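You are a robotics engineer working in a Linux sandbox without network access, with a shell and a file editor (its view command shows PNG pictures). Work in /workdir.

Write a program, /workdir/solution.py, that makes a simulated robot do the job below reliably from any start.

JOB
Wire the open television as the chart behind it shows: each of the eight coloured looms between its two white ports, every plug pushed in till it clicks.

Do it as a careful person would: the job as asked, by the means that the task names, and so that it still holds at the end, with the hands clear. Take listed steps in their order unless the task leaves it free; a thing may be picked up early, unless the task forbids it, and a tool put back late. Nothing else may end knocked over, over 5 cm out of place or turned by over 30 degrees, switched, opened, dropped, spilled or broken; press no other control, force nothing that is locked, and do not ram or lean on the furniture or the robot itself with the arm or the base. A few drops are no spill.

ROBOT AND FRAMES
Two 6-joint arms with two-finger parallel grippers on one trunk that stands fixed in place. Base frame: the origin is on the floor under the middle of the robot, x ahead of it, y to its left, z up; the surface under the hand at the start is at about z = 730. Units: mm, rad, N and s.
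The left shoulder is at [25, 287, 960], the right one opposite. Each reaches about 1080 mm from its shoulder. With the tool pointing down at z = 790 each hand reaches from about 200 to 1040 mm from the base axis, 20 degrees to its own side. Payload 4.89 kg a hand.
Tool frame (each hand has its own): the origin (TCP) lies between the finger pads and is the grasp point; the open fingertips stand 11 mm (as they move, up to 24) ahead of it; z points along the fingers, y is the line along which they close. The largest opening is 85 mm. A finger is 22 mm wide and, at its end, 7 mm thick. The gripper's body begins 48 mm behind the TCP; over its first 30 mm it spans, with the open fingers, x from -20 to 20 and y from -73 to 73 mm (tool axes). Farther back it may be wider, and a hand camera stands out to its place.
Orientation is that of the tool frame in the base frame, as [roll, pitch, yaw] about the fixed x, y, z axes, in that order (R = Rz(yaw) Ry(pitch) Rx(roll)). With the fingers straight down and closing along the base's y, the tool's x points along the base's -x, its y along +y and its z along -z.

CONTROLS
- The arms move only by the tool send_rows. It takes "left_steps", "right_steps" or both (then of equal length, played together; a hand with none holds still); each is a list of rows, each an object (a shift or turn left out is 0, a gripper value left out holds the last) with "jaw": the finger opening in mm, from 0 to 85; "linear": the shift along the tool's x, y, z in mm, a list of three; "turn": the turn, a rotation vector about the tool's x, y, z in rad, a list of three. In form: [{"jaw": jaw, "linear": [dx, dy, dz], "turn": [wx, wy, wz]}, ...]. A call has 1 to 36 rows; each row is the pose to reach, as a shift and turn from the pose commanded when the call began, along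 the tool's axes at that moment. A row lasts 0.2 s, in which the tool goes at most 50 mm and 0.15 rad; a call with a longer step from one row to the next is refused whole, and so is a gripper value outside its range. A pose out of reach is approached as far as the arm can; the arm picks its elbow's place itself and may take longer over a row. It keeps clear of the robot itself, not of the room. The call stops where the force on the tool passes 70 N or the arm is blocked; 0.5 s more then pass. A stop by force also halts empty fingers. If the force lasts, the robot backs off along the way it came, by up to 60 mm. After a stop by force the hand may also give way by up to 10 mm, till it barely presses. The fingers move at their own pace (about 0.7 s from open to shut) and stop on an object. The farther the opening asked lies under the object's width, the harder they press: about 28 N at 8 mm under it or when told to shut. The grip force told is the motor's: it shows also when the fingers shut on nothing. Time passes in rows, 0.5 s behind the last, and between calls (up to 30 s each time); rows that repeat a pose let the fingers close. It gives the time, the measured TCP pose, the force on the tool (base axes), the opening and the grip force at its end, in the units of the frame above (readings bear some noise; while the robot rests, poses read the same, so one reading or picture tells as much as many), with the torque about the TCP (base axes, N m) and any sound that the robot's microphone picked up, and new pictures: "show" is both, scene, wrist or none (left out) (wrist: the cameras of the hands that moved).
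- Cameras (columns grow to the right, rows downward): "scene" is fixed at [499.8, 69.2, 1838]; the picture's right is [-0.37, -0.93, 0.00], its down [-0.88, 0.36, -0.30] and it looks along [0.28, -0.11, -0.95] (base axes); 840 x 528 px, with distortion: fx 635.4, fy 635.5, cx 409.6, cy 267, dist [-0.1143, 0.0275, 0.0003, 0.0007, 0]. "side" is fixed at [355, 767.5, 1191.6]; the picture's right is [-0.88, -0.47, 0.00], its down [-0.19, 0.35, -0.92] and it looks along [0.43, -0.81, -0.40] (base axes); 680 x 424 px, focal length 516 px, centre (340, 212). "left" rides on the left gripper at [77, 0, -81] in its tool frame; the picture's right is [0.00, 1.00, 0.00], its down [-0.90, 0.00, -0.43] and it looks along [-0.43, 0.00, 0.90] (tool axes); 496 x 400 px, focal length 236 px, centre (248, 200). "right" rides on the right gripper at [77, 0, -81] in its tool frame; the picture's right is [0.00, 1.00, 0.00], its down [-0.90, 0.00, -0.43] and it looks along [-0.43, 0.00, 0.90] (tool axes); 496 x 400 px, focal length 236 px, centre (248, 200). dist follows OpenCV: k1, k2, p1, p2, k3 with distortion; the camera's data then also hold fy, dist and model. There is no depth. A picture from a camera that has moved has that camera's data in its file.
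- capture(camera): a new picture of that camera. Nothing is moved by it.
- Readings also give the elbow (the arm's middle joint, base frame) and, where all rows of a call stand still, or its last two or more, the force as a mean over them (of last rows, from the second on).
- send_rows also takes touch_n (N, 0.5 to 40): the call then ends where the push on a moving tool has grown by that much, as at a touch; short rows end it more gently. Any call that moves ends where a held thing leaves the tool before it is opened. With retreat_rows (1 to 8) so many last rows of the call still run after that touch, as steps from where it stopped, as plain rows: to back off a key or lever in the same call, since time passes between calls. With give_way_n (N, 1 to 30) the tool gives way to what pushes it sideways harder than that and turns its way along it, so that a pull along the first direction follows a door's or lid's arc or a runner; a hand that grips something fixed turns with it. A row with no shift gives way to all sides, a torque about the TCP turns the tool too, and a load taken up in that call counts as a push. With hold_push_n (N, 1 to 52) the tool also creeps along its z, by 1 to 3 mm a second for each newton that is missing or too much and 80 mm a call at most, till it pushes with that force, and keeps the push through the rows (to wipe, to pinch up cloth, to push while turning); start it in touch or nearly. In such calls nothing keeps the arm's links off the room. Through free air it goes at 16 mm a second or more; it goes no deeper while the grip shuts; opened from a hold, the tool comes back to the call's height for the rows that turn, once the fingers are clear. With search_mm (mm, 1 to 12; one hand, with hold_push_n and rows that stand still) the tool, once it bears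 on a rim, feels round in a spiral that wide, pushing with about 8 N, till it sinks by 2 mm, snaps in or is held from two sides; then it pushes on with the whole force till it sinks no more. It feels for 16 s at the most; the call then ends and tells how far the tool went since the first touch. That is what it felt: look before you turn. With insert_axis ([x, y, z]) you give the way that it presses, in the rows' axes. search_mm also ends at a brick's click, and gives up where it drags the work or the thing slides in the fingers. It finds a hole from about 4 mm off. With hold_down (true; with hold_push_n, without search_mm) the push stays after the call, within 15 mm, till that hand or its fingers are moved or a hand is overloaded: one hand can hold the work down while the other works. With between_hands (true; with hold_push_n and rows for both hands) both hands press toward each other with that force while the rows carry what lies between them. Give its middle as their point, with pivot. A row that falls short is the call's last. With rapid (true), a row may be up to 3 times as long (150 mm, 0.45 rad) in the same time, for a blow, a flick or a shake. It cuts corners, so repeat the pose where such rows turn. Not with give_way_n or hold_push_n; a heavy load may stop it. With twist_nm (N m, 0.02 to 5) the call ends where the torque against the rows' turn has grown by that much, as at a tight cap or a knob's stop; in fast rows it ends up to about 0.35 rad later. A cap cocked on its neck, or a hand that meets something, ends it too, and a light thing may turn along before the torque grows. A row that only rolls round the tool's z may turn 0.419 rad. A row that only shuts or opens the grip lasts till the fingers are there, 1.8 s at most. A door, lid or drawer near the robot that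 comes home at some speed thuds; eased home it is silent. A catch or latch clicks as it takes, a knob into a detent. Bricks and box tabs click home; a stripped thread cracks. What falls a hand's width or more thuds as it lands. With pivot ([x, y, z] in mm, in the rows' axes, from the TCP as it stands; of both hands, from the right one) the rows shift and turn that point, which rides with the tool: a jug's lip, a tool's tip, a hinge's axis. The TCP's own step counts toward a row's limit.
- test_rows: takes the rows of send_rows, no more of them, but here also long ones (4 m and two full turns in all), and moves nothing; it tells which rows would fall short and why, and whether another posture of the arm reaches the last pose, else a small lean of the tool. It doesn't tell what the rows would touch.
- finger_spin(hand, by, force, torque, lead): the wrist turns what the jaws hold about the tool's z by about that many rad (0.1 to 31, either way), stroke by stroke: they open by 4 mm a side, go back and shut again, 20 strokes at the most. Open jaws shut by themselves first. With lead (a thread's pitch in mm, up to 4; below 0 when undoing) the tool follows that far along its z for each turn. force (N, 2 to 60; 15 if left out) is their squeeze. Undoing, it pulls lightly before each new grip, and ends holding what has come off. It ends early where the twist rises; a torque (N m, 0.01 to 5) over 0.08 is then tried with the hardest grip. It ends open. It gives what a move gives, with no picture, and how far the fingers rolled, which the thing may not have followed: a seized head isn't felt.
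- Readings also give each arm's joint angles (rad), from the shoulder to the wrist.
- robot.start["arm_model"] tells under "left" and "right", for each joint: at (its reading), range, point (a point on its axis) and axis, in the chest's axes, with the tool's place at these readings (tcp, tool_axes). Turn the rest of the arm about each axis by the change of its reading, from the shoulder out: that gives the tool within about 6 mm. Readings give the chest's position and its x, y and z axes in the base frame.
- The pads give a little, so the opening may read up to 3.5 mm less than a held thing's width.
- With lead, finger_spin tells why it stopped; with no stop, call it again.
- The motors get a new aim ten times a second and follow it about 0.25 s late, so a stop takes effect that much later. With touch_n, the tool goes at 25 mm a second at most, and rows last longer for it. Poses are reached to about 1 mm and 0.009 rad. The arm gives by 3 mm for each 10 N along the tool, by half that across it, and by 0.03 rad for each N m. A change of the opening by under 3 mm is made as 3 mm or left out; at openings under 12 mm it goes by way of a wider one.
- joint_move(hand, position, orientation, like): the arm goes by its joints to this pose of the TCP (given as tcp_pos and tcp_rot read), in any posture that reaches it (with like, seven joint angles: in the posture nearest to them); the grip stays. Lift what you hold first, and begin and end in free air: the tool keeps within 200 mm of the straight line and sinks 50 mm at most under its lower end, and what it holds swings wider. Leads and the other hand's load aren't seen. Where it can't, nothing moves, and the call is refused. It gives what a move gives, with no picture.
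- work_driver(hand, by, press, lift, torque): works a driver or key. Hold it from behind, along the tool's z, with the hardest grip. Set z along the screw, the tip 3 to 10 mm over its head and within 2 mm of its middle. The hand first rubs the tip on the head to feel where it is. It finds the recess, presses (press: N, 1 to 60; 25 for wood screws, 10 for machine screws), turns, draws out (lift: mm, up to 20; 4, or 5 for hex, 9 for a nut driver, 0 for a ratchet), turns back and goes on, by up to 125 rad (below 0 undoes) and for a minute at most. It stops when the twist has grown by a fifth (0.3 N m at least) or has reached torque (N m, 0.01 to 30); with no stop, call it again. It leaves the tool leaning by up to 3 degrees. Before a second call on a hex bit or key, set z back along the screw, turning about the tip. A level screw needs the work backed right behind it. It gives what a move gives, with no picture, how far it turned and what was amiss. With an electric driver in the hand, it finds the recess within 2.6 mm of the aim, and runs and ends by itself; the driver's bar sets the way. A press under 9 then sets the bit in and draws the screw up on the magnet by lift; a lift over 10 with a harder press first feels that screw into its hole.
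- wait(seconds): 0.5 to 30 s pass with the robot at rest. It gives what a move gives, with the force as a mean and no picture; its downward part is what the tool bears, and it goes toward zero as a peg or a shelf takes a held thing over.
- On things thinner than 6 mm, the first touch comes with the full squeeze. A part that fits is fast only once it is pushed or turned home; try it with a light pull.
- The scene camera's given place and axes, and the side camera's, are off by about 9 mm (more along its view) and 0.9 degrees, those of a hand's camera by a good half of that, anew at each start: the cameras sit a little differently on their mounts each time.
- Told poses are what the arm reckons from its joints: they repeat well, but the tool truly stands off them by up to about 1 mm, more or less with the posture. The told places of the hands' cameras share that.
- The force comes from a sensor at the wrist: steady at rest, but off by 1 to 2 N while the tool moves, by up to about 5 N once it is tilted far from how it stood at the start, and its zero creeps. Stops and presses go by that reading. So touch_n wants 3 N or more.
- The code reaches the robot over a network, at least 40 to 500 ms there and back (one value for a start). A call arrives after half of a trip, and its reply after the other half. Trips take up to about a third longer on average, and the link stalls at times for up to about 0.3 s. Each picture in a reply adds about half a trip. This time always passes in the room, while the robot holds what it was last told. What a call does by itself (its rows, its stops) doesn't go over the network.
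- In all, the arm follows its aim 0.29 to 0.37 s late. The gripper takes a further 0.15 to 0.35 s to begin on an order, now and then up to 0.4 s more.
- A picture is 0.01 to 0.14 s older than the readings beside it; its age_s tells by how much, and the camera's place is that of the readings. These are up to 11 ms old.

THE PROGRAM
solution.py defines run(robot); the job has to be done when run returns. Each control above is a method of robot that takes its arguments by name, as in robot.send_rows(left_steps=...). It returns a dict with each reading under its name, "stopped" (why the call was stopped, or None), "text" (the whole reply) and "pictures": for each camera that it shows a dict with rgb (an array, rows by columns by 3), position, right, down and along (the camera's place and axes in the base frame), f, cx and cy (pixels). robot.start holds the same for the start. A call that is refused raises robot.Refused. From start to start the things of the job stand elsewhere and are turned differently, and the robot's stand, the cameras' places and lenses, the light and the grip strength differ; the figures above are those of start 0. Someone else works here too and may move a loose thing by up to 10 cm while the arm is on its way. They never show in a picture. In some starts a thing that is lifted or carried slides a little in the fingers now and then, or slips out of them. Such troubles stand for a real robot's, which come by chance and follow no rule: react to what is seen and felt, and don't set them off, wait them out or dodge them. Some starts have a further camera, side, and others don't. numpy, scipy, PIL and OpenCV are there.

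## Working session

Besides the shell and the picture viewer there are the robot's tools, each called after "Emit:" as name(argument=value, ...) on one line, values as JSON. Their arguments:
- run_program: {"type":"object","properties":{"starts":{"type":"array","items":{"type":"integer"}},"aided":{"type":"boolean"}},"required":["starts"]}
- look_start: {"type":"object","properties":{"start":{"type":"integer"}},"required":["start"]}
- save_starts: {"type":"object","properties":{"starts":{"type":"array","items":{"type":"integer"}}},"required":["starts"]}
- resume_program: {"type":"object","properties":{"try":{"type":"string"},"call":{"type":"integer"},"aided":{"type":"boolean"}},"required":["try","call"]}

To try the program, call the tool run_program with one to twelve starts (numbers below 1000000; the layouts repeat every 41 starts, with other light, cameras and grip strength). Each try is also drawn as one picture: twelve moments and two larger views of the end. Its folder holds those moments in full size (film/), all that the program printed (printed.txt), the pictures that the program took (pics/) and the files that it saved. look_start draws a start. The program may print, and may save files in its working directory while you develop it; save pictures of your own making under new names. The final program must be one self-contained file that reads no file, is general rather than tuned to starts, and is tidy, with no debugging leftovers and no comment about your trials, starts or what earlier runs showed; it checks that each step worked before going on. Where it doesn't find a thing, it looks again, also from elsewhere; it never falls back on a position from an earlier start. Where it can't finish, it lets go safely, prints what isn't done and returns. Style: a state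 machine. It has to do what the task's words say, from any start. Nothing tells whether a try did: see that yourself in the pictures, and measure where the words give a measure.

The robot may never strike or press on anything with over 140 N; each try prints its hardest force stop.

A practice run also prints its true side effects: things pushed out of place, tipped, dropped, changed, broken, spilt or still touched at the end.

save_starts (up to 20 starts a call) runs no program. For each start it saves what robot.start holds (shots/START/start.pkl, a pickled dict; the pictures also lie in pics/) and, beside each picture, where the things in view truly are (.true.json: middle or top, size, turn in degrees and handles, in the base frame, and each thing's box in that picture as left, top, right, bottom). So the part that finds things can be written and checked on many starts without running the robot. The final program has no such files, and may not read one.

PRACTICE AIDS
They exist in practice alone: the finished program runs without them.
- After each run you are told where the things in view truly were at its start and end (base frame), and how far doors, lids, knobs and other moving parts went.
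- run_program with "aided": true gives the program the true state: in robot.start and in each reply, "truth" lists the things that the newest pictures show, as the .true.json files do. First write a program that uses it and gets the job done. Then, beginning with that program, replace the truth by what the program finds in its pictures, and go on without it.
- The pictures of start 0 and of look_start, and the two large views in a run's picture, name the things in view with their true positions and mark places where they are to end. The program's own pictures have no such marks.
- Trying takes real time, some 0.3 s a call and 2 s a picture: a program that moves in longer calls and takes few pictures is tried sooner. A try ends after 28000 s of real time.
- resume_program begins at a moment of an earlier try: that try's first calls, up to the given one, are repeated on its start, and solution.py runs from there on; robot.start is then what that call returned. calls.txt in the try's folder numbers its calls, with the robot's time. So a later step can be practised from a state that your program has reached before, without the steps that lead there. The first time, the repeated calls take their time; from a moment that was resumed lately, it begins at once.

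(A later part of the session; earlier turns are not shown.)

View /workdir/v/vs.png

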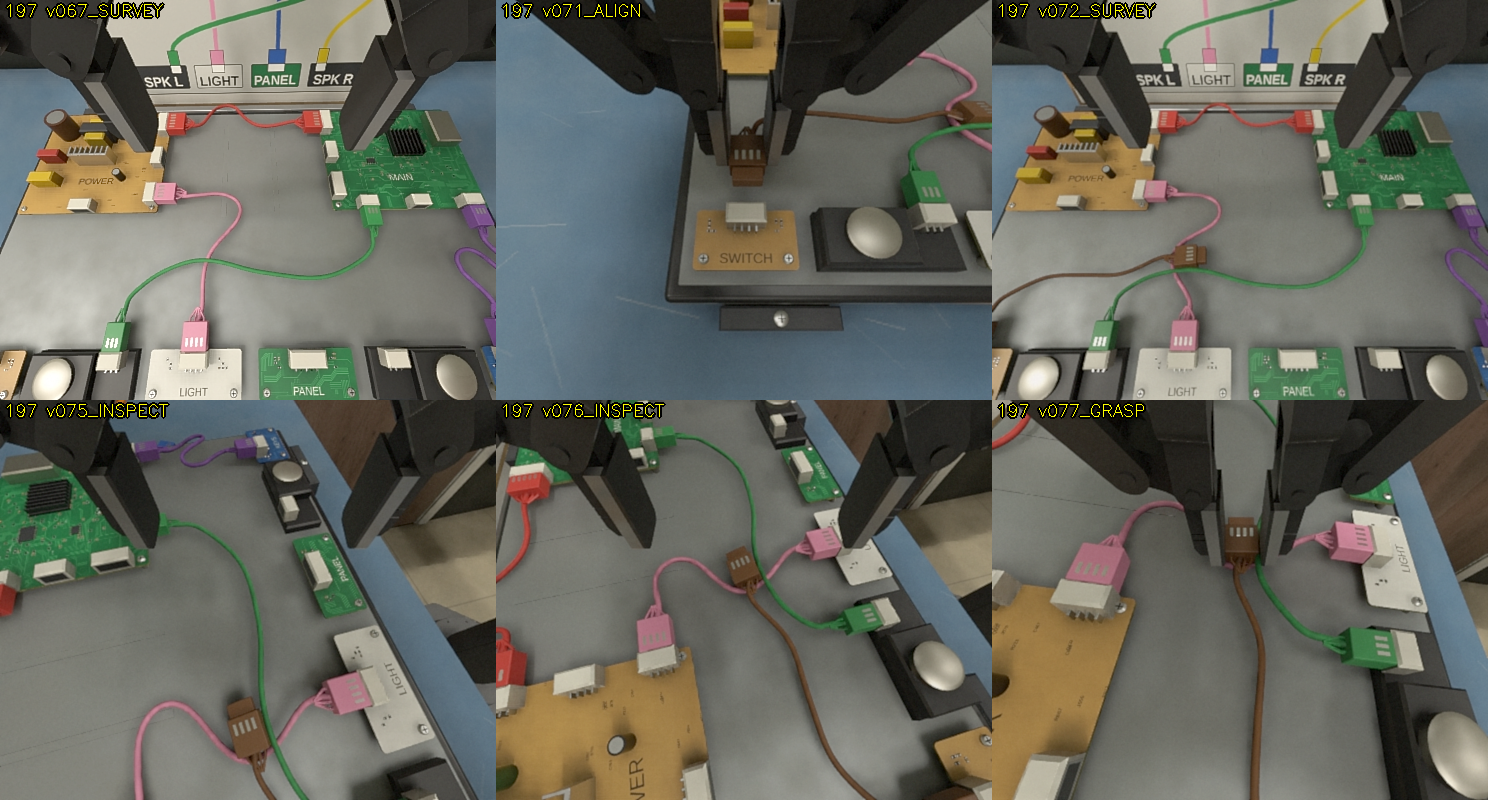

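```bash
cd /workdir/dev; cat parts/p6.py parts/p7.py
```

```text
# -------------------------------------------------------------- the layout

CELL = 1.5


class Layout:
    """What is known of the looms: the ports that are filled, the loose plugs,
    a map of the colours on the floor, and the cords traced on that map."""

    def __init__(self):
        x, y = np.mgrid[BENCH_AREA[0]:BENCH_AREA[1]:CELL,
                        BENCH_AREA[2]:BENCH_AREA[3]:CELL]
        self.points = np.dstack([x, y, floor_height(x, y) + CORD / 2])
        self.floor = np.where(within(CASE, x, y), ON_PAN, ON_BENCH)
        self.bare = (within(PAN_AREA, x, y) | ~within(CASE, x, y))
        self.bare &= within(BENCH_AREA, x, y, -CELL)
        for rectangle, _, _ in SOLIDS:
            self.bare &= ~within(rectangle, x, y)
        self.labels = np.full(x.shape, UNSEEN)
        self.seated, self.plugs, self.cords = set(), [], {}

    def cells(self, points):
        index = np.rint((np.asarray(points)[..., :2] - self.points[0, 0, :2]) / CELL)
        index = np.clip(index, 0, np.subtract(self.labels.shape, 1)).astype(int)
        return index[..., 0], index[..., 1]

    def seats(self, loom):
        return [port.seat() for port in loom.ports if port in self.seated]

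    def open_ports(self, loom):
        return [port for port in loom.ports if port not in self.seated]

    def loose(self, loom):
        return [plug for plug in self.plugs if plug.loom is loom]

    def ends(self, loom):
        return self.seats(loom) + [plug.frame for plug in self.loose(loom)]

    def add(self, plug):
        """A new sighting replaces older ones at that place, and the poorest
        if the loom would have more than two plugs."""
        rivals = [old for old in self.loose(plug.loom)
                  if distance(old.frame, plug.frame) > 24]
        rivals = sorted([plug, *rivals], key=lambda rival: -rival.score)
        self.plugs = [old for old in self.plugs if old.loom is not plug.loom]
        self.plugs += rivals[:len(self.open_ports(plug.loom))]

    def forget(self, loom):
        self.plugs = [plug for plug in self.plugs if plug.loom is not loom]
        self.labels[self.labels == LOOMS.index(loom)] = UNSEEN

    def supposing(self, plug):
        """The layout as it would be if this were its loom's one loose plug."""
        other = copy(self)
        other.plugs = [old for old in self.plugs if old.loom is not plug.loom] + [plug]
        other.cords = {loom: cord for loom, cord in self.cords.items() if loom is not plug.loom}
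        return other

    def update(self, colours):
        view = colours.view
        floor, labels = (view.read(np.int16(image), self.points, cv2.INTER_NEAREST)
                         for image in (colours.floor, colours.labels))
        seen = (floor == self.floor) & (view.scale(self.points) > COARSEST_SCALE)
        self.labels[seen] = labels[seen]
        self.plugs = [plug for plug in self.plugs
                      if not in_sight(view, plug.loom, plug.frame, 5)]
        for plug in find_plugs(colours, filter(self.open_ports, LOOMS),
                               [port.seat() for port in self.seated]):
            self.add(plug)

    def trace_cords(self):
        self.cords = {loom: self.trace(loom) for loom in LOOMS if self.ends(loom)}

    def trace(self, loom):
        """The points of a cord from its first known end to the other, or as
        far as it can be followed."""
        own = self.labels == LOOMS.index(loom)
        middle = np.minimum(ndimage.gaussian_filter(np.float32(own), 0.8) / 0.8, 1)
        toll = (1 + (1 - middle) * np.where(self.labels == NO_LOOM, 9, 3)).ravel()
        width = own.shape[1]
        steps = {1: 1.0, width - 1: 1.41, width: 1.0, width + 1: 1.41}
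        graph = sparse.diags([(toll[:-k] + toll[k:]) * length * CELL / 2
                              for k, length in steps.items()], list(steps), format="csr")
        roots = [np.ravel_multi_index(self.cells(apply(end, (PLUG_REAR - 2, 0, 0))), own.shape)
                 for end in self.ends(loom)]
        costs, previous = dijkstra(graph, False, roots[0], True, limit=5 * loom.span)
        points = self.points.reshape(-1, 3)
        if len(roots) > 1 and np.isfinite(costs[roots[1]]):
            path = [roots[1]]
        else:
            gain = norm(points - points[roots[0]], axis=1) - 0.3 * costs
            path = [gain.argmax()]
        while previous[path[-1]] >= 0:
            path.append(previous[path[-1]])
        return ndimage.gaussian_filter1d(points[path[::-1]], 2, axis=0, mode="nearest")

    def outline(self, loom):
        """Points along a loom's cord and over its plugs."""
        x, y = np.mgrid[PLUG_REAR:PLUG_NOSE:2.0, 2 - loom.width / 2:loom.width / 2 - 1:2.0]
        face = np.dstack([x, y, 0 * x]).reshape(-1, 3)
        return np.vstack([self.cords.get(loom, np.empty((0, 3))),
                          *[apply(end, face) for end in self.ends(loom)]])

    def covering(self, upper, lower):
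        """The point at which one loom lies on another, if it does.  Where
        two looms meet, the upper one's colour shows."""
        one, other = self.outline(upper), self.outline(lower)
        meet = cdist(one[:, :2], other[:, :2]) < 2
        points = np.vstack([one[meet.any(axis=1)], other[meet.any(axis=0)]])
        above, below = (self.labels[self.cells(points)] == LOOMS.index(loom)
                        for loom in (upper, lower))
        return points[above].mean(axis=0) if above.sum() > 1.5 * below.sum() + 1 else None

    def covers(self, loom):
        """The unwired looms that lie on this one, and where they do."""
        points = {other: self.covering(other, loom) for other in LOOMS
                  if other is not loom and self.open_ports(other)}
        return {other: point for other, point in points.items() if point is not None}

    def room(self, loom):
        """Two maps of distances: to the nearest solid thing or plug of
        another loom, and to the nearest cord of another loom."""
        plugs, cords = np.ones((2, *self.labels.shape), bool)
        for other in LOOMS:
            for end in self.seats(other) if other is loom else self.ends(other):
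                plugs[self.cells(plug_corners(other, end))] = False
            if other is not loom and other in self.cords:
                cords[self.cells(self.cords[other])] = False
        return [CELL * cv2.distanceTransform(np.uint8(free), cv2.DIST_L2, 5)
                for free in (plugs & self.bare, cords)]


# --------------------------------------------------------------- obstacles

@lru_cache(maxsize=None)
def gripper_spheres(jaw):
    """Middles and radii: points on the fingers, balls for body and camera."""
    weights = [(np.outer((1 - u, u), np.outer((1 - v, v), (1 - w, w)))).ravel()
               for u in (0, 0.5) for v, w in ((0, 0), (1, 0), *[(i / 4, 1) for i in range(5)])]
    points = np.vstack([np.array(weights) @ piece for piece in finger_pieces(jaw)])
    balls = np.array([(0, 0, -95, 42), (0, 0, -135, 46), (0, 0, -180, 46),
                      (82, 0, -92, 34), (50, 0, -125, 28)], float)
    return np.vstack([points, balls[:, :3]]), np.r_[np.zeros(len(points)), balls[:, 3]]


def fixed_boxes():
    """The room and the set as boxes, each a frame and its half sizes.  The
    floors are sunk a little, since the fingertips work right above them."""
    x0, x1, y0, y1 = CASE
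    rim = [((x0, PAN_AREA[0], y0, y1), BENCH, PAN), ((PAN_AREA[1], x1, y0, y1), BENCH, PAN),
           ((x0, x1, y0, PAN_AREA[2]), BENCH, PAN), ((x0, x1, PAN_AREA[3], y1), BENCH, PAN)]
    room = [(BENCH_AREA, 0, BENCH - 6), (CASE, BENCH, PAN - 6),
            *[(wall, 0, 2500) for wall in (BACK_WALL, RIGHT_WALL, DOOR)]]
    for (x0, x1, y0, y1), foot, top in (*SOLIDS, *rim, *room):
        low, high = np.array([x0, y0, foot]), np.array([x1, y1, top])
        yield frame((low + high) / 2), (high - low) / 2
    chart = frame((CHART_FOOT, 0, BENCH), pitch=np.arctan(CHART_SLOPE))
    yield chart @ frame((40, 0, 165)), np.array([40, CHART_HALF + 3, 165])


class Obstacles:
    """All that a hand has to keep clear of."""

    def __init__(self, layout, apart_from=None):
        plugs = [(loom, seat) for loom in LOOMS for seat in layout.seats(loom)]
        plugs += [(plug.loom, plug.frame) for plug in layout.plugs if plug is not apart_from]
        boxes = [*fixed_boxes(), *[(place, (PLUG_NOSE, loom.width / 2, PLUG_HALF))
                                   for loom, place in plugs]]
        self.inverses = inv(np.array([place for place, _ in boxes]))
        self.halves = np.array([half for _, half in boxes], float)

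    def gap(self, hand, tool, jaw):
        """How near the hand and the wrist come to anything."""
        middles, radii = gripper_spheres(round(jaw))
        middles = np.vstack([apply(tool, middles), hand.posture(tool)[3]])
        local = self.inverses[:, :3, :3] @ middles.T + self.inverses[:, :3, 3:]
        outside = np.maximum(np.abs(local) - self.halves[..., None], 0)
        gaps = np.sqrt((outside ** 2).sum(axis=1).min(axis=0))
        return (gaps - np.r_[radii, [WRIST_RADIUS] * 3]).min()

    def cost(self, hand, tool, jaw):
        """Nothing where the hand has room; infinite where it cannot be."""
        if not hand.reaches(tool):
            return np.inf
        gap = self.gap(hand, tool, jaw)
        return np.inf if gap < 0.4 else 0.5 * max(0.0, 3 - gap)

    def passes(self, hand, waypoints, jaw, gap=0.2):
        return all(self.gap(hand, tool, jaw) >= gap for tool in hand.path(waypoints, 25))


# ------------------------------------------------------------------- grips

# Leans of the hand against a plug, with what they cost, and its rolls.
LEANS = {0: 0, 0.17: 0.25, -0.17: 0.2, 0.33: 0.8, -0.33: 0.6, 0.52: 1.5, -0.52: 1.3,
         0.72: 1.7, -0.68: 2.6, 0.92: 2.6}
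ROLLS = (0, 0.1, -0.1, 0.2, -0.2, 0.35, -0.35, 0.5, -0.5, 0.65, -0.65, 0.8, -0.8)
FACES_COST, ENDS_COST = 5.0, 1.5
TIP_GAP = 1.0
RELEASE_PLAY = 6.0
PLAYS = {13: 0, 8: 0.4, 5.5: 1}


@dataclass(eq=False)
class Grip:
    """How a hand takes a piece of a loom: a plug by its sides or by its
    ends, or a spot on the cord.  The tether is the length of cord between the
    piece's rear and the loom's other end."""
    hand: Hand
    loom: Loom
    plug: Plug | None
    piece: np.ndarray
    tool: np.ndarray
    jaw: float
    cost: float
    by_ends: bool = False
    tether: float = 0.0

    def __post_init__(self):
        self.tether = self.tether or self.loom.span + 2 * PLUG_REAR
        self.width = (PLUG_NOSE - PLUG_REAR if self.by_ends
                      else self.loom.width if self.plug else CORD)
        self.take(self.tool)

    def take(self, tool):
        """Note where the piece sits in the tool.  The pads bring the sides
        of a plug in line with themselves."""
        self.held = inv(tool) @ self.piece
        if self.by_sides:
            self.held = centred(self.held)

    @property
    def by_sides(self):
        return self.plug is not None and not self.by_ends

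    def holds(self):
        """Whether the opening of the shut fingers fits the piece."""
        if self.by_sides:
            return -0.9 < self.hand.jaw - self.width < 2
        return EMPTY_JAW < self.hand.jaw < self.width + 3

    def holds_askew(self):
        """Whether the fingers have shut on a plug's faces, or on the edges of
        one that lay tipped."""
        if not self.by_sides:
            return False
        tipped = abs(self.tool[:3, 1] @ self.plug.frame[:3, 1]) < 0.87
        widest = self.width + 3 if tipped else 2 * PLUG_HALF
        return 2 * PLUG_HALF - 1.6 < self.hand.jaw < widest + 1.6

    def carrying(self, piece):
        """The tool's frame when the piece is at this one."""
        return piece @ inv(self.held)


def centred(held):
    """A plug's frame in the tool, once it lies flat between the pads."""
    across = np.array([0, np.sign(held[1, 1]), 0])
    along = held[:3, 0] * (1, 0, 1) / np.hypot(held[0, 0], held[2, 0])
    result = frame(held[:3, 3] * (1, 0, 1))
    result[:3, :3] = np.transpose([along, across, np.cross(along, across)])
    return result


def along_pads(tool):
    """The steepest way up that runs along the pads."""
    way = UP - tool[2, 1] * tool[:3, 1]
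    return way / norm(way)


def tip_corners(jaw):
    return box_corners((-11, 11), (-jaw / 2 - 8, jaw / 2 + 8), (fingertip(jaw),))


def leaning(yaw, lean, roll, camera_ahead):
    """A tool frame whose fingers lean toward yaw, the camera on either side."""
    tool = tool_frame((0, 0, 0), yaw, lean, roll)
    return tool @ frame(yaw=np.pi) if camera_ahead else tool


@lru_cache(maxsize=None)
def finger_place(loom, lean, camera_ahead, lift):
    """The tool in a plug's frame: the tips lift above its underside, and as
    far forward as leaves the port free."""
    tool = leaning(0, lean, 0, camera_ahead)
    tip = fingertip(loom.width)
    x, z = np.mgrid[-11:11.1:1.0, tip - 30:tip + 0.1:1.0]
    face = apply(tool, np.dstack([x, 0 * x, z]).reshape(-1, 3))
    rise = lift - PLUG_HALF - face[:, 2].min()
    front = face[face[:, 2] + rise < PORT_TOP - PORT_AXIS + 2, 0].max()
    return shifted(tool, (PLUG_SHOULDER - 3.2 - front, 0, rise))


def bite(plug, tool):
    """The share of a plug's sides that the pads cover, on the poorer side."""
    half = plug.loom.width / 2
    sides = np.stack(np.meshgrid(np.arange(PLUG_REAR + 1, PLUG_SHOULDER, 2), (-half, half),
                                 np.arange(0.5 - PLUG_HALF, PLUG_HALF), indexing="ij"), -1)
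    x, _, z = np.moveaxis(apply(inv(tool) @ plug.frame, sides), -1, 0)
    return ((np.abs(x) < 11) & (z < fingertip(2 * half))).mean(axis=(0, 2)).min()


def over_floor(tool, jaws, floor):
    """The tool, raised so that the fingertips stay above a height."""
    lowest = min(apply(tool, tip_corners(jaw))[:, 2].min() for jaw in jaws)
    return shifted(tool, max(0.0, floor - lowest) * UP)


def cords_in_reach(layout, loom, tool, jaw, piece):
    """How many points of cords lie where the fingers come down and shut."""
    count = 0
    for other, cord in layout.cords.items():
        if other is loom:
            cord = cord[norm(cord - piece[:3, 3], axis=1) > 36]
        local = apply(inv(tool), cord)
        count += np.sum((np.abs(local[:, 0]) < 14) & (np.abs(local[:, 1]) < jaw / 2 + 10)
                        & (local[:, 2] < fingertip(jaw) + 7))
    return count


def plug_grips(layout, plug, hands):
    """The ways to take a plug by its sides, or by its faces if it is tipped."""
    loom, obstacles = plug.loom, Obstacles(layout, plug)
    place = frame(plug.frame[:3, 3], yaw_of(plug.frame), pitch_of(plug.frame))
    floor, tilt = floor_height(*place[:2, 3]), roll_of(plug.frame)
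    rolls = [(roll, 3 * abs(roll) + 12 * max(0.0, abs(tilt - roll) - 0.1), True)
             for roll in ROLLS if abs(tilt - roll) < 0.4]
    if abs(tilt) > 0.6:
        rolls.append((0, FACES_COST, False))
    for hand, lean, ahead in itertools.product(hands, LEANS, (False, True)):
        best = None
        for (roll, cost, by_sides), play in itertools.product(rolls, PLAYS):
            cost, jaw = cost + LEANS[lean] + PLAYS[play], loom.width + play
            if best and best.cost <= cost:
                continue
            rolled, lift = place @ frame(roll=roll), -round(8 * abs(lean))
            deep = rolled @ finger_place(loom, lean, ahead, lift)
            tool = over_floor(deep, (jaw, loom.width), floor + (0 if roll else TIP_GAP))
            if cords_in_reach(layout, loom, tool, jaw, place):
                tool = over_floor(tool, (jaw,), floor + CORD + 0.6)
                cost += 0.4
            lift = round(lift + (tool - deep)[2, 3], 1)
            if lift > 12:
                continue
            tool = rolled @ finger_place(loom, lean, ahead, lift)
            if not hand.reaches(tool, -30):
                break
            if by_sides:
                cost += np.interp(bite(plug, tool), (0.1, 0.25, 0.5), (9, 1, 0), left=np.inf)
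            cost += obstacles.cost(hand, tool, jaw)
            if cost < (best.cost if best else np.inf):
                best = Grip(hand, loom, plug, place, tool, jaw, cost)
        if best:
            yield best


def end_grips(layout, plug, hands):
    """The ways to take a plug by nose and rear, for one that lies against
    something.  The fingertips stay above its cord."""
    obstacles, place = Obstacles(layout, plug), frame(plug.frame[:3, 3], yaw_of(plug.frame))
    jaw = PLUG_NOSE - PLUG_REAR + 9
    for hand, ahead in itertools.product(hands, (False, True)):
        grips = []
        for lean, aside in itertools.product((0, 0.12, -0.12), (0, 4, -4, 7, -7)):
            tool = place @ shifted(leaning(np.pi / 2, lean, 0, ahead), (0, aside, 0))
            tool = over_floor(tool, (jaw,), place[2, 3] + 0.5 - 6 * abs(lean))
            cost = (ENDS_COST + 4 * abs(lean) + 0.1 * abs(aside) + obstacles.cost(hand, tool, jaw)
                    + 3 * bool(cords_in_reach(layout, plug.loom, tool, jaw, place)))
            if np.isfinite(cost):
                grips.append(Grip(hand, plug.loom, plug, place, tool, jaw, cost, by_ends=True))
        yield from sorted(grips, key=lambda grip: grip.cost)[:1]


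def cord_grips(layout, loom, hands):
    """The ways to take a cord, if need be at a slant, near a loose end."""
    cord, obstacles = layout.cords.get(loom, ()), Obstacles(layout)
    spots = [(index, 1) for index in range(len(cord) - 14, 24, -8)]
    if not layout.seats(loom):
        spots = spots[:6] + [(index, -1) for index in range(14, min(60, len(cord) - 6), 8)]
    for (index, way), hand in itertools.product(spots, hands):
        shown = layout.labels[layout.cells(cord[index - 4:index + 5])]
        if np.mean(shown == LOOMS.index(loom)) < 0.5:
            continue
        piece = frame(cord[index], bearing_of(way * (cord[index + 5] - cord[index - 5])))
        remote = CELL * (len(cord) - index if way > 0 else index)
        tether = norm(np.diff(cord[:index + 1], axis=0), axis=1).sum() + PLUG_REAR
        grips = []
        for lean, skew, ahead in itertools.product(
                (0, 0.3, -0.3, 0.55, -0.55, 0.8, -0.8), (0, 0.4, -0.4, 0.75, -0.75), (False, True)):
            cost = 0.015 * remote + 2 * abs(lean) + 2 * abs(skew)
            if grips and cost > min(grip.cost for grip in grips):
                continue
            jaw = 13 + (22 if lean else 30) * abs(skew)
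            tool = leaning(yaw_of(piece) + skew, lean, 0, ahead)
            corners = apply(tool, tip_corners(CORD))
            lowest = corners[corners[:, 2] < corners[:, 2].min() + 0.1].mean(axis=0)
            tool = shifted(tool, cord[index] - lowest + (0.3 - CORD / 2) * UP)
            cost += obstacles.cost(hand, tool, jaw)
            if np.isfinite(cost):
                cost += 3 * bool(cords_in_reach(layout, loom, tool, jaw, piece))
                grips.append(Grip(hand, loom, None, piece, tool, jaw, cost, tether=tether))
        yield from sorted(grips, key=lambda grip: grip.cost)[:2]
```

```bash
cd /workdir/dev; cat parts/p3.py parts/p4.py
```

```text
# ---------------------------------------------------- fitting edge models

RISING, FALLING, ANY, OUTLINE = range(4)


class Edges:
    """Points along the edges of a model.  Each has its edge's direction, the
    direction across it, and the kind of change that is expected that way."""

    def __init__(self):
        self.parts = []

    def add(self, start, end, across, kind, facing=UP, spacing=2.0):
        """The edge shows to a camera on the side that it is facing."""
        start, end = np.asarray(start, float), np.asarray(end, float)
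        length = norm(end - start)
        for share in np.linspace(0, 1, max(2, int(length / spacing) + 1)):
            self.parts.append((start + share * (end - start),
                               (end - start) / length, across, facing, kind))

    def close(self):
        columns = [np.array(column) for column in zip(*self.parts)]
        self.points, self.along, self.across, self.facing, self.kind = columns
        return self


@dataclass
class Matches:
    """Model points, and the lines in a picture on which they should lie."""
    view: View
    points: np.ndarray
    normals: np.ndarray
    targets: np.ndarray
    sought: int

    def misses(self, model_to_camera):
        pixels = self.view.pixels(apply(model_to_camera, self.points))
        return np.sum((pixels - self.targets) * self.normals, axis=1)

    def share_met(self, model_to_camera, tolerance=0.8):
        met = np.abs(self.misses(model_to_camera)) < tolerance
        return met.sum() / max(self.sought, 1)


def match_edges(view, edges, visible, model_to_camera, reach, likeness=None):
    """Seek each visible edge point up to reach pixels across its edge."""
    def pixels(points):
        return view.pixels(apply(model_to_camera, points))

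    spots = pixels(edges.points)
    along = pixels(edges.points + 0.1 * edges.along) - spots
    along /= norm(along, axis=1, keepdims=True) + 1e-9
    normals = along[:, ::-1] * (1, -1)
    across = pixels(edges.points + 0.1 * edges.across) - spots
    normals *= np.sign(np.sum(normals * across, axis=1, keepdims=True))
    points, kind = edges.points[visible], edges.kind[visible, None]
    spots, along, normals = spots[visible], along[visible], normals[visible]
    if not visible.any():
        return Matches(view, points, normals, spots, 0)

    offsets = np.arange(-reach - 1, reach + 1.01, 0.25)
    lines = spots[:, None] + offsets[:, None] * normals[:, None]
    profile = np.mean([sample(view.rgb, lines + side * along[:, None])
                       for side in (-1, 0, 1)], axis=0)
    change, offsets = profile[:, 4:] - profile[:, :-4], offsets[2:-2]
    brighter = change @ (0.3, 0.5, 0.2)
    strength = np.select([kind == RISING, kind == FALLING],
                         [brighter, -brighter], norm(change, axis=2) / 1.5)
    merit = strength * np.exp(-0.5 * (offsets / reach) ** 2)
    if likeness is not None:
        lines, step = lines[:, 2:-2], 1.5 * normals[:, None]
        inside, outside = (sample(likeness, lines + side * step)
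                           for side in (1, -1))
        merit *= np.where(kind == OUTLINE, np.maximum(inside - outside, 0), 1)
    peak = np.zeros(strength.shape, bool)
    peak[:, 1:-1] = ((strength[:, 1:-1] >= strength[:, :-2])
                     & (strength[:, 1:-1] > strength[:, 2:]))
    merit = np.where(peak, merit, 0)
    best = merit.argmax(axis=1)[:, None]
    height = np.take_along_axis(strength, best, axis=1)
    weight = (np.maximum(strength - 0.6 * height, 0)
              * (np.abs(offsets - offsets[best]) < 1.3))
    offset = (weight * offsets).sum(axis=1) / (weight.sum(axis=1) + 1e-9)
    found = merit.max(axis=1) > 5
    targets = spots + offset[:, None] * normals
    return Matches(view, points[found], normals[found], targets[found],
                   len(points))


def solve_step(misses, slack, scale, guess=None):
    """The nudge that best meets the edges; slack is its expected size."""
    slack = np.asarray(slack, float)
    step = 0 * slack if guess is None else guess
    for _ in range(4):
        now = misses(step)
        slopes = np.transpose([(misses(step + 1e-3 * change) - now) / 1e-3
                               for change in np.diag(slack)])
        weight = 1 / (scale ** 2 + now ** 2) / (1 + (now / 3 / scale) ** 2)
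        normal = slopes.T @ (slopes * weight[:, None]) + np.eye(len(slack))
        pull = slopes.T @ (weight * now) + step / slack
        step = step - slack * np.linalg.solve(normal, pull)
    return step


# ------------------------------------------------ finding the television

def television_edges():
    edges = Edges()
    for name, (x0, x1, y0, y1) in BOARDS.items():
        if name.startswith("SPK"):
            continue
        for start, end, inward in (((x0, y0 + 4), (x0, y1 - 4), AWAY),
                                   ((x1, y0 + 4), (x1, y1 - 4), TOWARD),
                                   ((x0 + 4, y0), (x1 - 4, y0), LEFTWARD),
                                   ((x0 + 4, y1), (x1 - 4, y1), RIGHTWARD)):
            if start[0] < 100:
                edges.add((*start, BOARD), (*end, BOARD), heading(inward), ANY,
                          heading(inward) + 0.02 * UP, spacing=6)
    for loom in LOOMS:
        for port in loom.ports:
            add_port_edges(edges, port, loom.width)
    return edges.close()


def add_port_edges(edges, port, width):
    place = frame((port.x, port.y, BOARD), port.inward)
    inward, left = place[:3, 0], place[:3, 1]
    mouth, half, top = width / 2 - 0.75, width / 2 + 1.27, PORT_TOP - BOARD

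    def add(start, end, across, kind, facing):
        edges.add(apply(place, start), apply(place, end), across, kind, facing)

    open_side = -inward - 0.4 * UP
    add((0, 1 - mouth, 1.85), (0, mouth - 1, 1.85), UP, FALLING, open_side)
    add((0, 1 - mouth, 9.7), (0, mouth - 1, 9.7), -UP, FALLING, open_side)
    add((0.94, 2 - half, top), (0.94, half - 2, top), inward, RISING,
        inward - 0.3 * UP)
    for side in (-1, 1):
        add((0, side * mouth, 3.3), (0, side * mouth, 8.2), -side * left,
            FALLING, open_side)
    if port.name == "LIGHT":
        return
    back = PORT_DEPTH - 0.94
    add((back, 2 - half, top), (back, half - 2, top), -inward, RISING,
        -inward - 0.6 * UP)
    for side in (-1, 1):
        y = side * (half - 0.94)
        add((2, y, top), (PORT_DEPTH - 2, y, top), -side * left, RISING,
            -side * left - 0.6 * UP)


TELEVISION = television_edges()


def chroma(rgb):
    logs = np.log(rgb + 4.0)
    return logs[..., :2] - logs[..., 1:]


def find_boards(view, area, yaws):
    """The place of the orange and green boards within an area, as a frame,
    and the share of their faces that was seen there."""
    cell = 2.5
    xs, ys = np.arange(*area[:2], cell), np.arange(*area[2:], cell)
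    x, y = np.meshgrid(xs, ys, indexing="ij")
    points = np.dstack([x, y, np.full_like(x, BOARD)])
    red, green = np.moveaxis(chroma(view.read(view.rgb, points)), -1, 0)
    free = view.shows(points)
    seen = {("POWER", "SWITCH"): free & (red > 0.15) & (green > 0.35),
            ("MAIN", "PANEL"): free & (red < -0.3) & (green > 0.15)}
    rows, columns = 64, 96
    x, y = np.mgrid[-rows:rows + 1, -columns:columns + 1] * cell
    best = (-np.inf, None)
    for yaw in yaws:
        u = x * np.cos(yaw) + y * np.sin(yaw)
        v = y * np.cos(yaw) - x * np.sin(yaw)
        score = faces = 0
        for names, image in seen.items():
            face = np.any([within(BOARDS[name], u, v) for name in names], 0)
            pattern = np.where(face, 1.0, -within(CASE, u, v).astype(float))
            score += cv2.matchTemplate(np.float32(image), np.float32(pattern),
                                       cv2.TM_CCORR)
            faces += face.sum()
        i, j = np.unravel_index(score.argmax(), score.shape)
        if score[i, j] / faces > best[0]:
            best = (score[i, j] / faces,
                    frame((xs[i + rows], ys[j + columns], 0), yaw))
    return best[::-1]


def match_television(view, reach, farthest=380.0):
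    camera = view.camera
    sight = camera[:3, 3] - TELEVISION.points
    visible = ((np.sum(sight * TELEVISION.facing, axis=1) > 0)
               & (norm(sight, axis=1) < farthest)
               & view.shows(TELEVISION.points))
    return match_edges(view, TELEVISION, visible, inv(camera), reach)


def register(view, slack, reaches, farthest=380.0):
    """Correct a view's pose so that the television's edges fit it."""
    for reach in reaches:
        matches = match_television(view, reach, farthest)
        view.correction = np.eye(4)
        tool, mount = view.tool, view.hand.mount
        view.correction = nudge(solve_step(
            lambda step: matches.misses(inv(tool @ nudge(step) @ mount)),
            slack, scale=reach / 3))
    return matches


def register_widely(view):
    """Register a view whose pose may be two centimetres off.  Gives the
    matches and the share of the edges that they meet."""
    across = range(-21, 22, 7)
    best = (None, -1.0)
    for shift in sorted(itertools.product(across, across, (0, -9, 9)), key=norm):
        view.correction = frame(shift)
        matches = register(view, [10] * 3 + [0.02] * 3, (6, 4, 3, 2, 1.5))
        share = matches.share_met(inv(view.camera))
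        if share > best[1]:
            best = (matches, share)
        if share > 0.75:
            break
    view.correction = np.eye(4)
    return best


def solve_mounts(hands, start, sightings):
    """Solve for the cameras' mounts and the television's place at once.
    Each arm may stand a little off the place that it reckons."""
    def adopt(step):
        for hand, own in zip(hands, step[3:].reshape(len(hands), -1)):
            hand.base_to_tv = frame((*(step[:2] + own[:2]), 0), step[2]) @ start
            hand.mount = hand.told_mount @ nudge(own[2:])

    def misses(step):
        adopt(step)
        return np.concatenate([seen.misses(inv(seen.view.camera)) for seen in sightings])

    for seen in sightings:
        seen.view.correction = np.eye(4)
    slack = [15, 15, 0.04] + ([1, 1] + [6] * 3 + [0.012] * 3) * len(hands)
    step = None
    for scale in (20, 5, 2, 0.7):
        step = solve_step(misses, slack, scale, step)
    adopt(step)


def calibrate(hands, views):
    """Fit the cameras to views of the television, the clearest views first.
    Gives the share of the edges that are met, for the poorer camera."""
    start = hands[0].base_to_tv
    for kept in (3, 4):
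        sightings = []
        for hand in hands:
            found = [register_widely(view) for view in views if view.hand is hand]
            sightings += [seen for seen, _ in sorted(found, key=lambda pair: -pair[1])[:kept]]
        solve_mounts(hands, start, sightings)
    for _ in range(2):
        solve_mounts(hands, start, [register(view, [3] * 3 + [0.01] * 3, (3, 2, 1.5, 1.5))
                                    for view in views])
    return min(np.mean([match_television(view, 1.5).share_met(inv(view.camera))
                        for view in views if view.hand is hand]) for hand in hands)


def balance_white(hand, views):
    """Scale the camera's channels so that the steel pan is grey and the
    white board has a set brightness."""
    def colour(area, height):
        x, y = np.mgrid[area[0]:area[1]:3.0, area[2]:area[3]:3.0]
        points = np.dstack([x, y, np.full_like(x, height)])
        return np.median(np.vstack([view.read(view.rgb, points)[view.shows(points)]
                                    for view in views]), axis=0)

    grey = colour((-80, -10, -190, 190), PAN)
    white = colour((-125, -110, 12, 68), BOARD)
    hand.gain = np.float32(200 / grey / np.mean(white / grey))


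# ------------------------------------------------------- seeing the looms

HIDDEN, ON_BENCH, ON_PAN = range(3)
NO_LOOM, UNSEEN = -1, -2
SHEENS = (0, 45)
COARSEST_SCALE = 0.7


def floor_image(view):
    """For each pixel, whether it shows the bench, the pan or neither."""
    image = np.full(view.clear.shape, HIDDEN, np.uint8)
    to_camera = inv(view.camera)

    def paint(corners, value):
        view.paint(image, apply(to_camera, corners), value)

    paint(box_corners(BENCH_AREA[:2], BENCH_AREA[2:], (BENCH,)), ON_BENCH)
    chart = box_corners((0, 20), (-CHART_HALF, CHART_HALF), (BENCH, CHART_TOP))
    chart[:, 0] += CHART_FOOT + CHART_SLOPE * (chart[:, 2] - BENCH)
    paint(chart, HIDDEN)
    paint(box_corners(CASE[:2], CASE[2:], (BENCH, PAN)), HIDDEN)
    paint(box_corners(PAN_AREA[:2], PAN_AREA[2:], (PAN,)), ON_PAN)
    for (x0, x1, y0, y1), foot, top in SOLIDS:
        paint(box_corners((x0 - 1, x1 + 1), (y0 - 1, y1 + 1), (foot, top)), HIDDEN)
    image[view.clear == 0] = HIDDEN
    return image


def floor_colour(rgb, floor):
    """The colour that the bare floor would have at each pixel."""
    result = np.full_like(rgb, 100)
    tint = chroma(rgb)
    shown = [kind for kind in (ON_BENCH, ON_PAN) if np.sum(floor == kind) > 300]
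    for kind in sorted(shown, key=lambda kind: -np.sum(floor == kind)):
        area = floor == kind
        bare = area & (norm(tint - np.median(tint[area], axis=0), axis=2) < 0.13)
        weighted = np.dstack([rgb * bare[..., None], bare]).astype(np.float32)
        spread = (cv2.GaussianBlur(weighted, (0, 0), 6)
                  + 0.02 * cv2.blur(weighted, (91, 91))
                  + 1e-4 * weighted.mean(axis=(0, 1)))
        colour = spread[..., :3] / (spread[..., 3:] + 1e-9)
        fresh = area | (result == 100).all(axis=2)
        result[fresh] = colour[fresh]
    return result


def shade_image(ground, floor):
    """How much of the usual light falls on the floor at each pixel."""
    light, shade = ground.sum(axis=2), np.ones(floor.shape, np.float32)
    for area in (floor == ON_BENCH, floor == ON_PAN):
        if area.any():
            shade[area] = np.clip(light[area] / np.median(light[area]) / 0.8, 0.45, 1)
    return shade[..., None]


class Colours:
    """A view taken apart: each pixel as a blend of one loom and the floor."""

    def __init__(self, view):
        self.view, self.floor = view, floor_image(view)
        rows, columns = np.indices(self.floor.shape)
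        self.spots = view.locate(columns, rows, PLUG_HALF
                                 + np.where(self.floor == ON_BENCH, BENCH, PAN))
        self.scale = view.scale(self.spots)
        rgb = cv2.GaussianBlur(view.rgb, (0, 0), 0.7) * view.hand.gain
        ground = floor_colour(rgb, self.floor)
        shade = shade_image(ground, self.floor)
        rgb, ground = rgb / shade, ground / shade

        def extended(colour):
            """A fourth channel asks that the shares add up to about one."""
            return np.concatenate([colour, np.full_like(colour[..., :1], 22)], -1)

        def dot(a, b):
            return np.einsum("...i,...i", a, b)

        rgb, ground = extended(rgb), extended(ground)
        gg, gp, pp = dot(ground, ground), dot(ground, rgb), dot(rgb, rgb)
        shares, misfits = [], []
        for loom, sheen in itertools.product(LOOMS, SHEENS):
            colour = extended(np.float32(loom.colour) + sheen)
            cc, cg, cp = colour @ colour, ground @ colour, rgb @ colour
            bare = np.maximum((cc * gp - cg * cp) / (cc * gg - cg * cg), 0)
            own = np.maximum((cp - bare * cg) / cc, 0)
            share = own / (own + bare + 1e-6)
            misfit = np.sqrt(np.maximum(pp - own * cp - bare * gp, 0))
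            shares.append(share)
            misfits.append(np.where(share > (0.7 if sheen else 0), misfit, np.inf))
        shares, misfits = (np.reshape(stack, (len(LOOMS), len(SHEENS), *gg.shape))
                           for stack in (shares, misfits))
        shares = np.where(misfits[:, 0] <= misfits[:, 1], shares[:, 0], shares[:, 1])
        misfits = misfits.min(axis=1)
        plain = np.sqrt(np.maximum(pp - gp * gp / gg, 0))
        coloured = (plain > 9) & (rgb[..., :3].max(axis=2) > 34)
        fits = coloured & (misfits < np.minimum(misfits.min(axis=0) + 5,
                                                0.7 * plain))
        self.shares = np.float32(shares * fits)
        best = misfits.argmin(axis=0)
        share = np.take_along_axis(self.shares, best[None], axis=0)[0]
        self.labels = np.where(share > 0.35, best, NO_LOOM)

    def likeness(self, loom):
        return self.shares[LOOMS.index(loom)]
```

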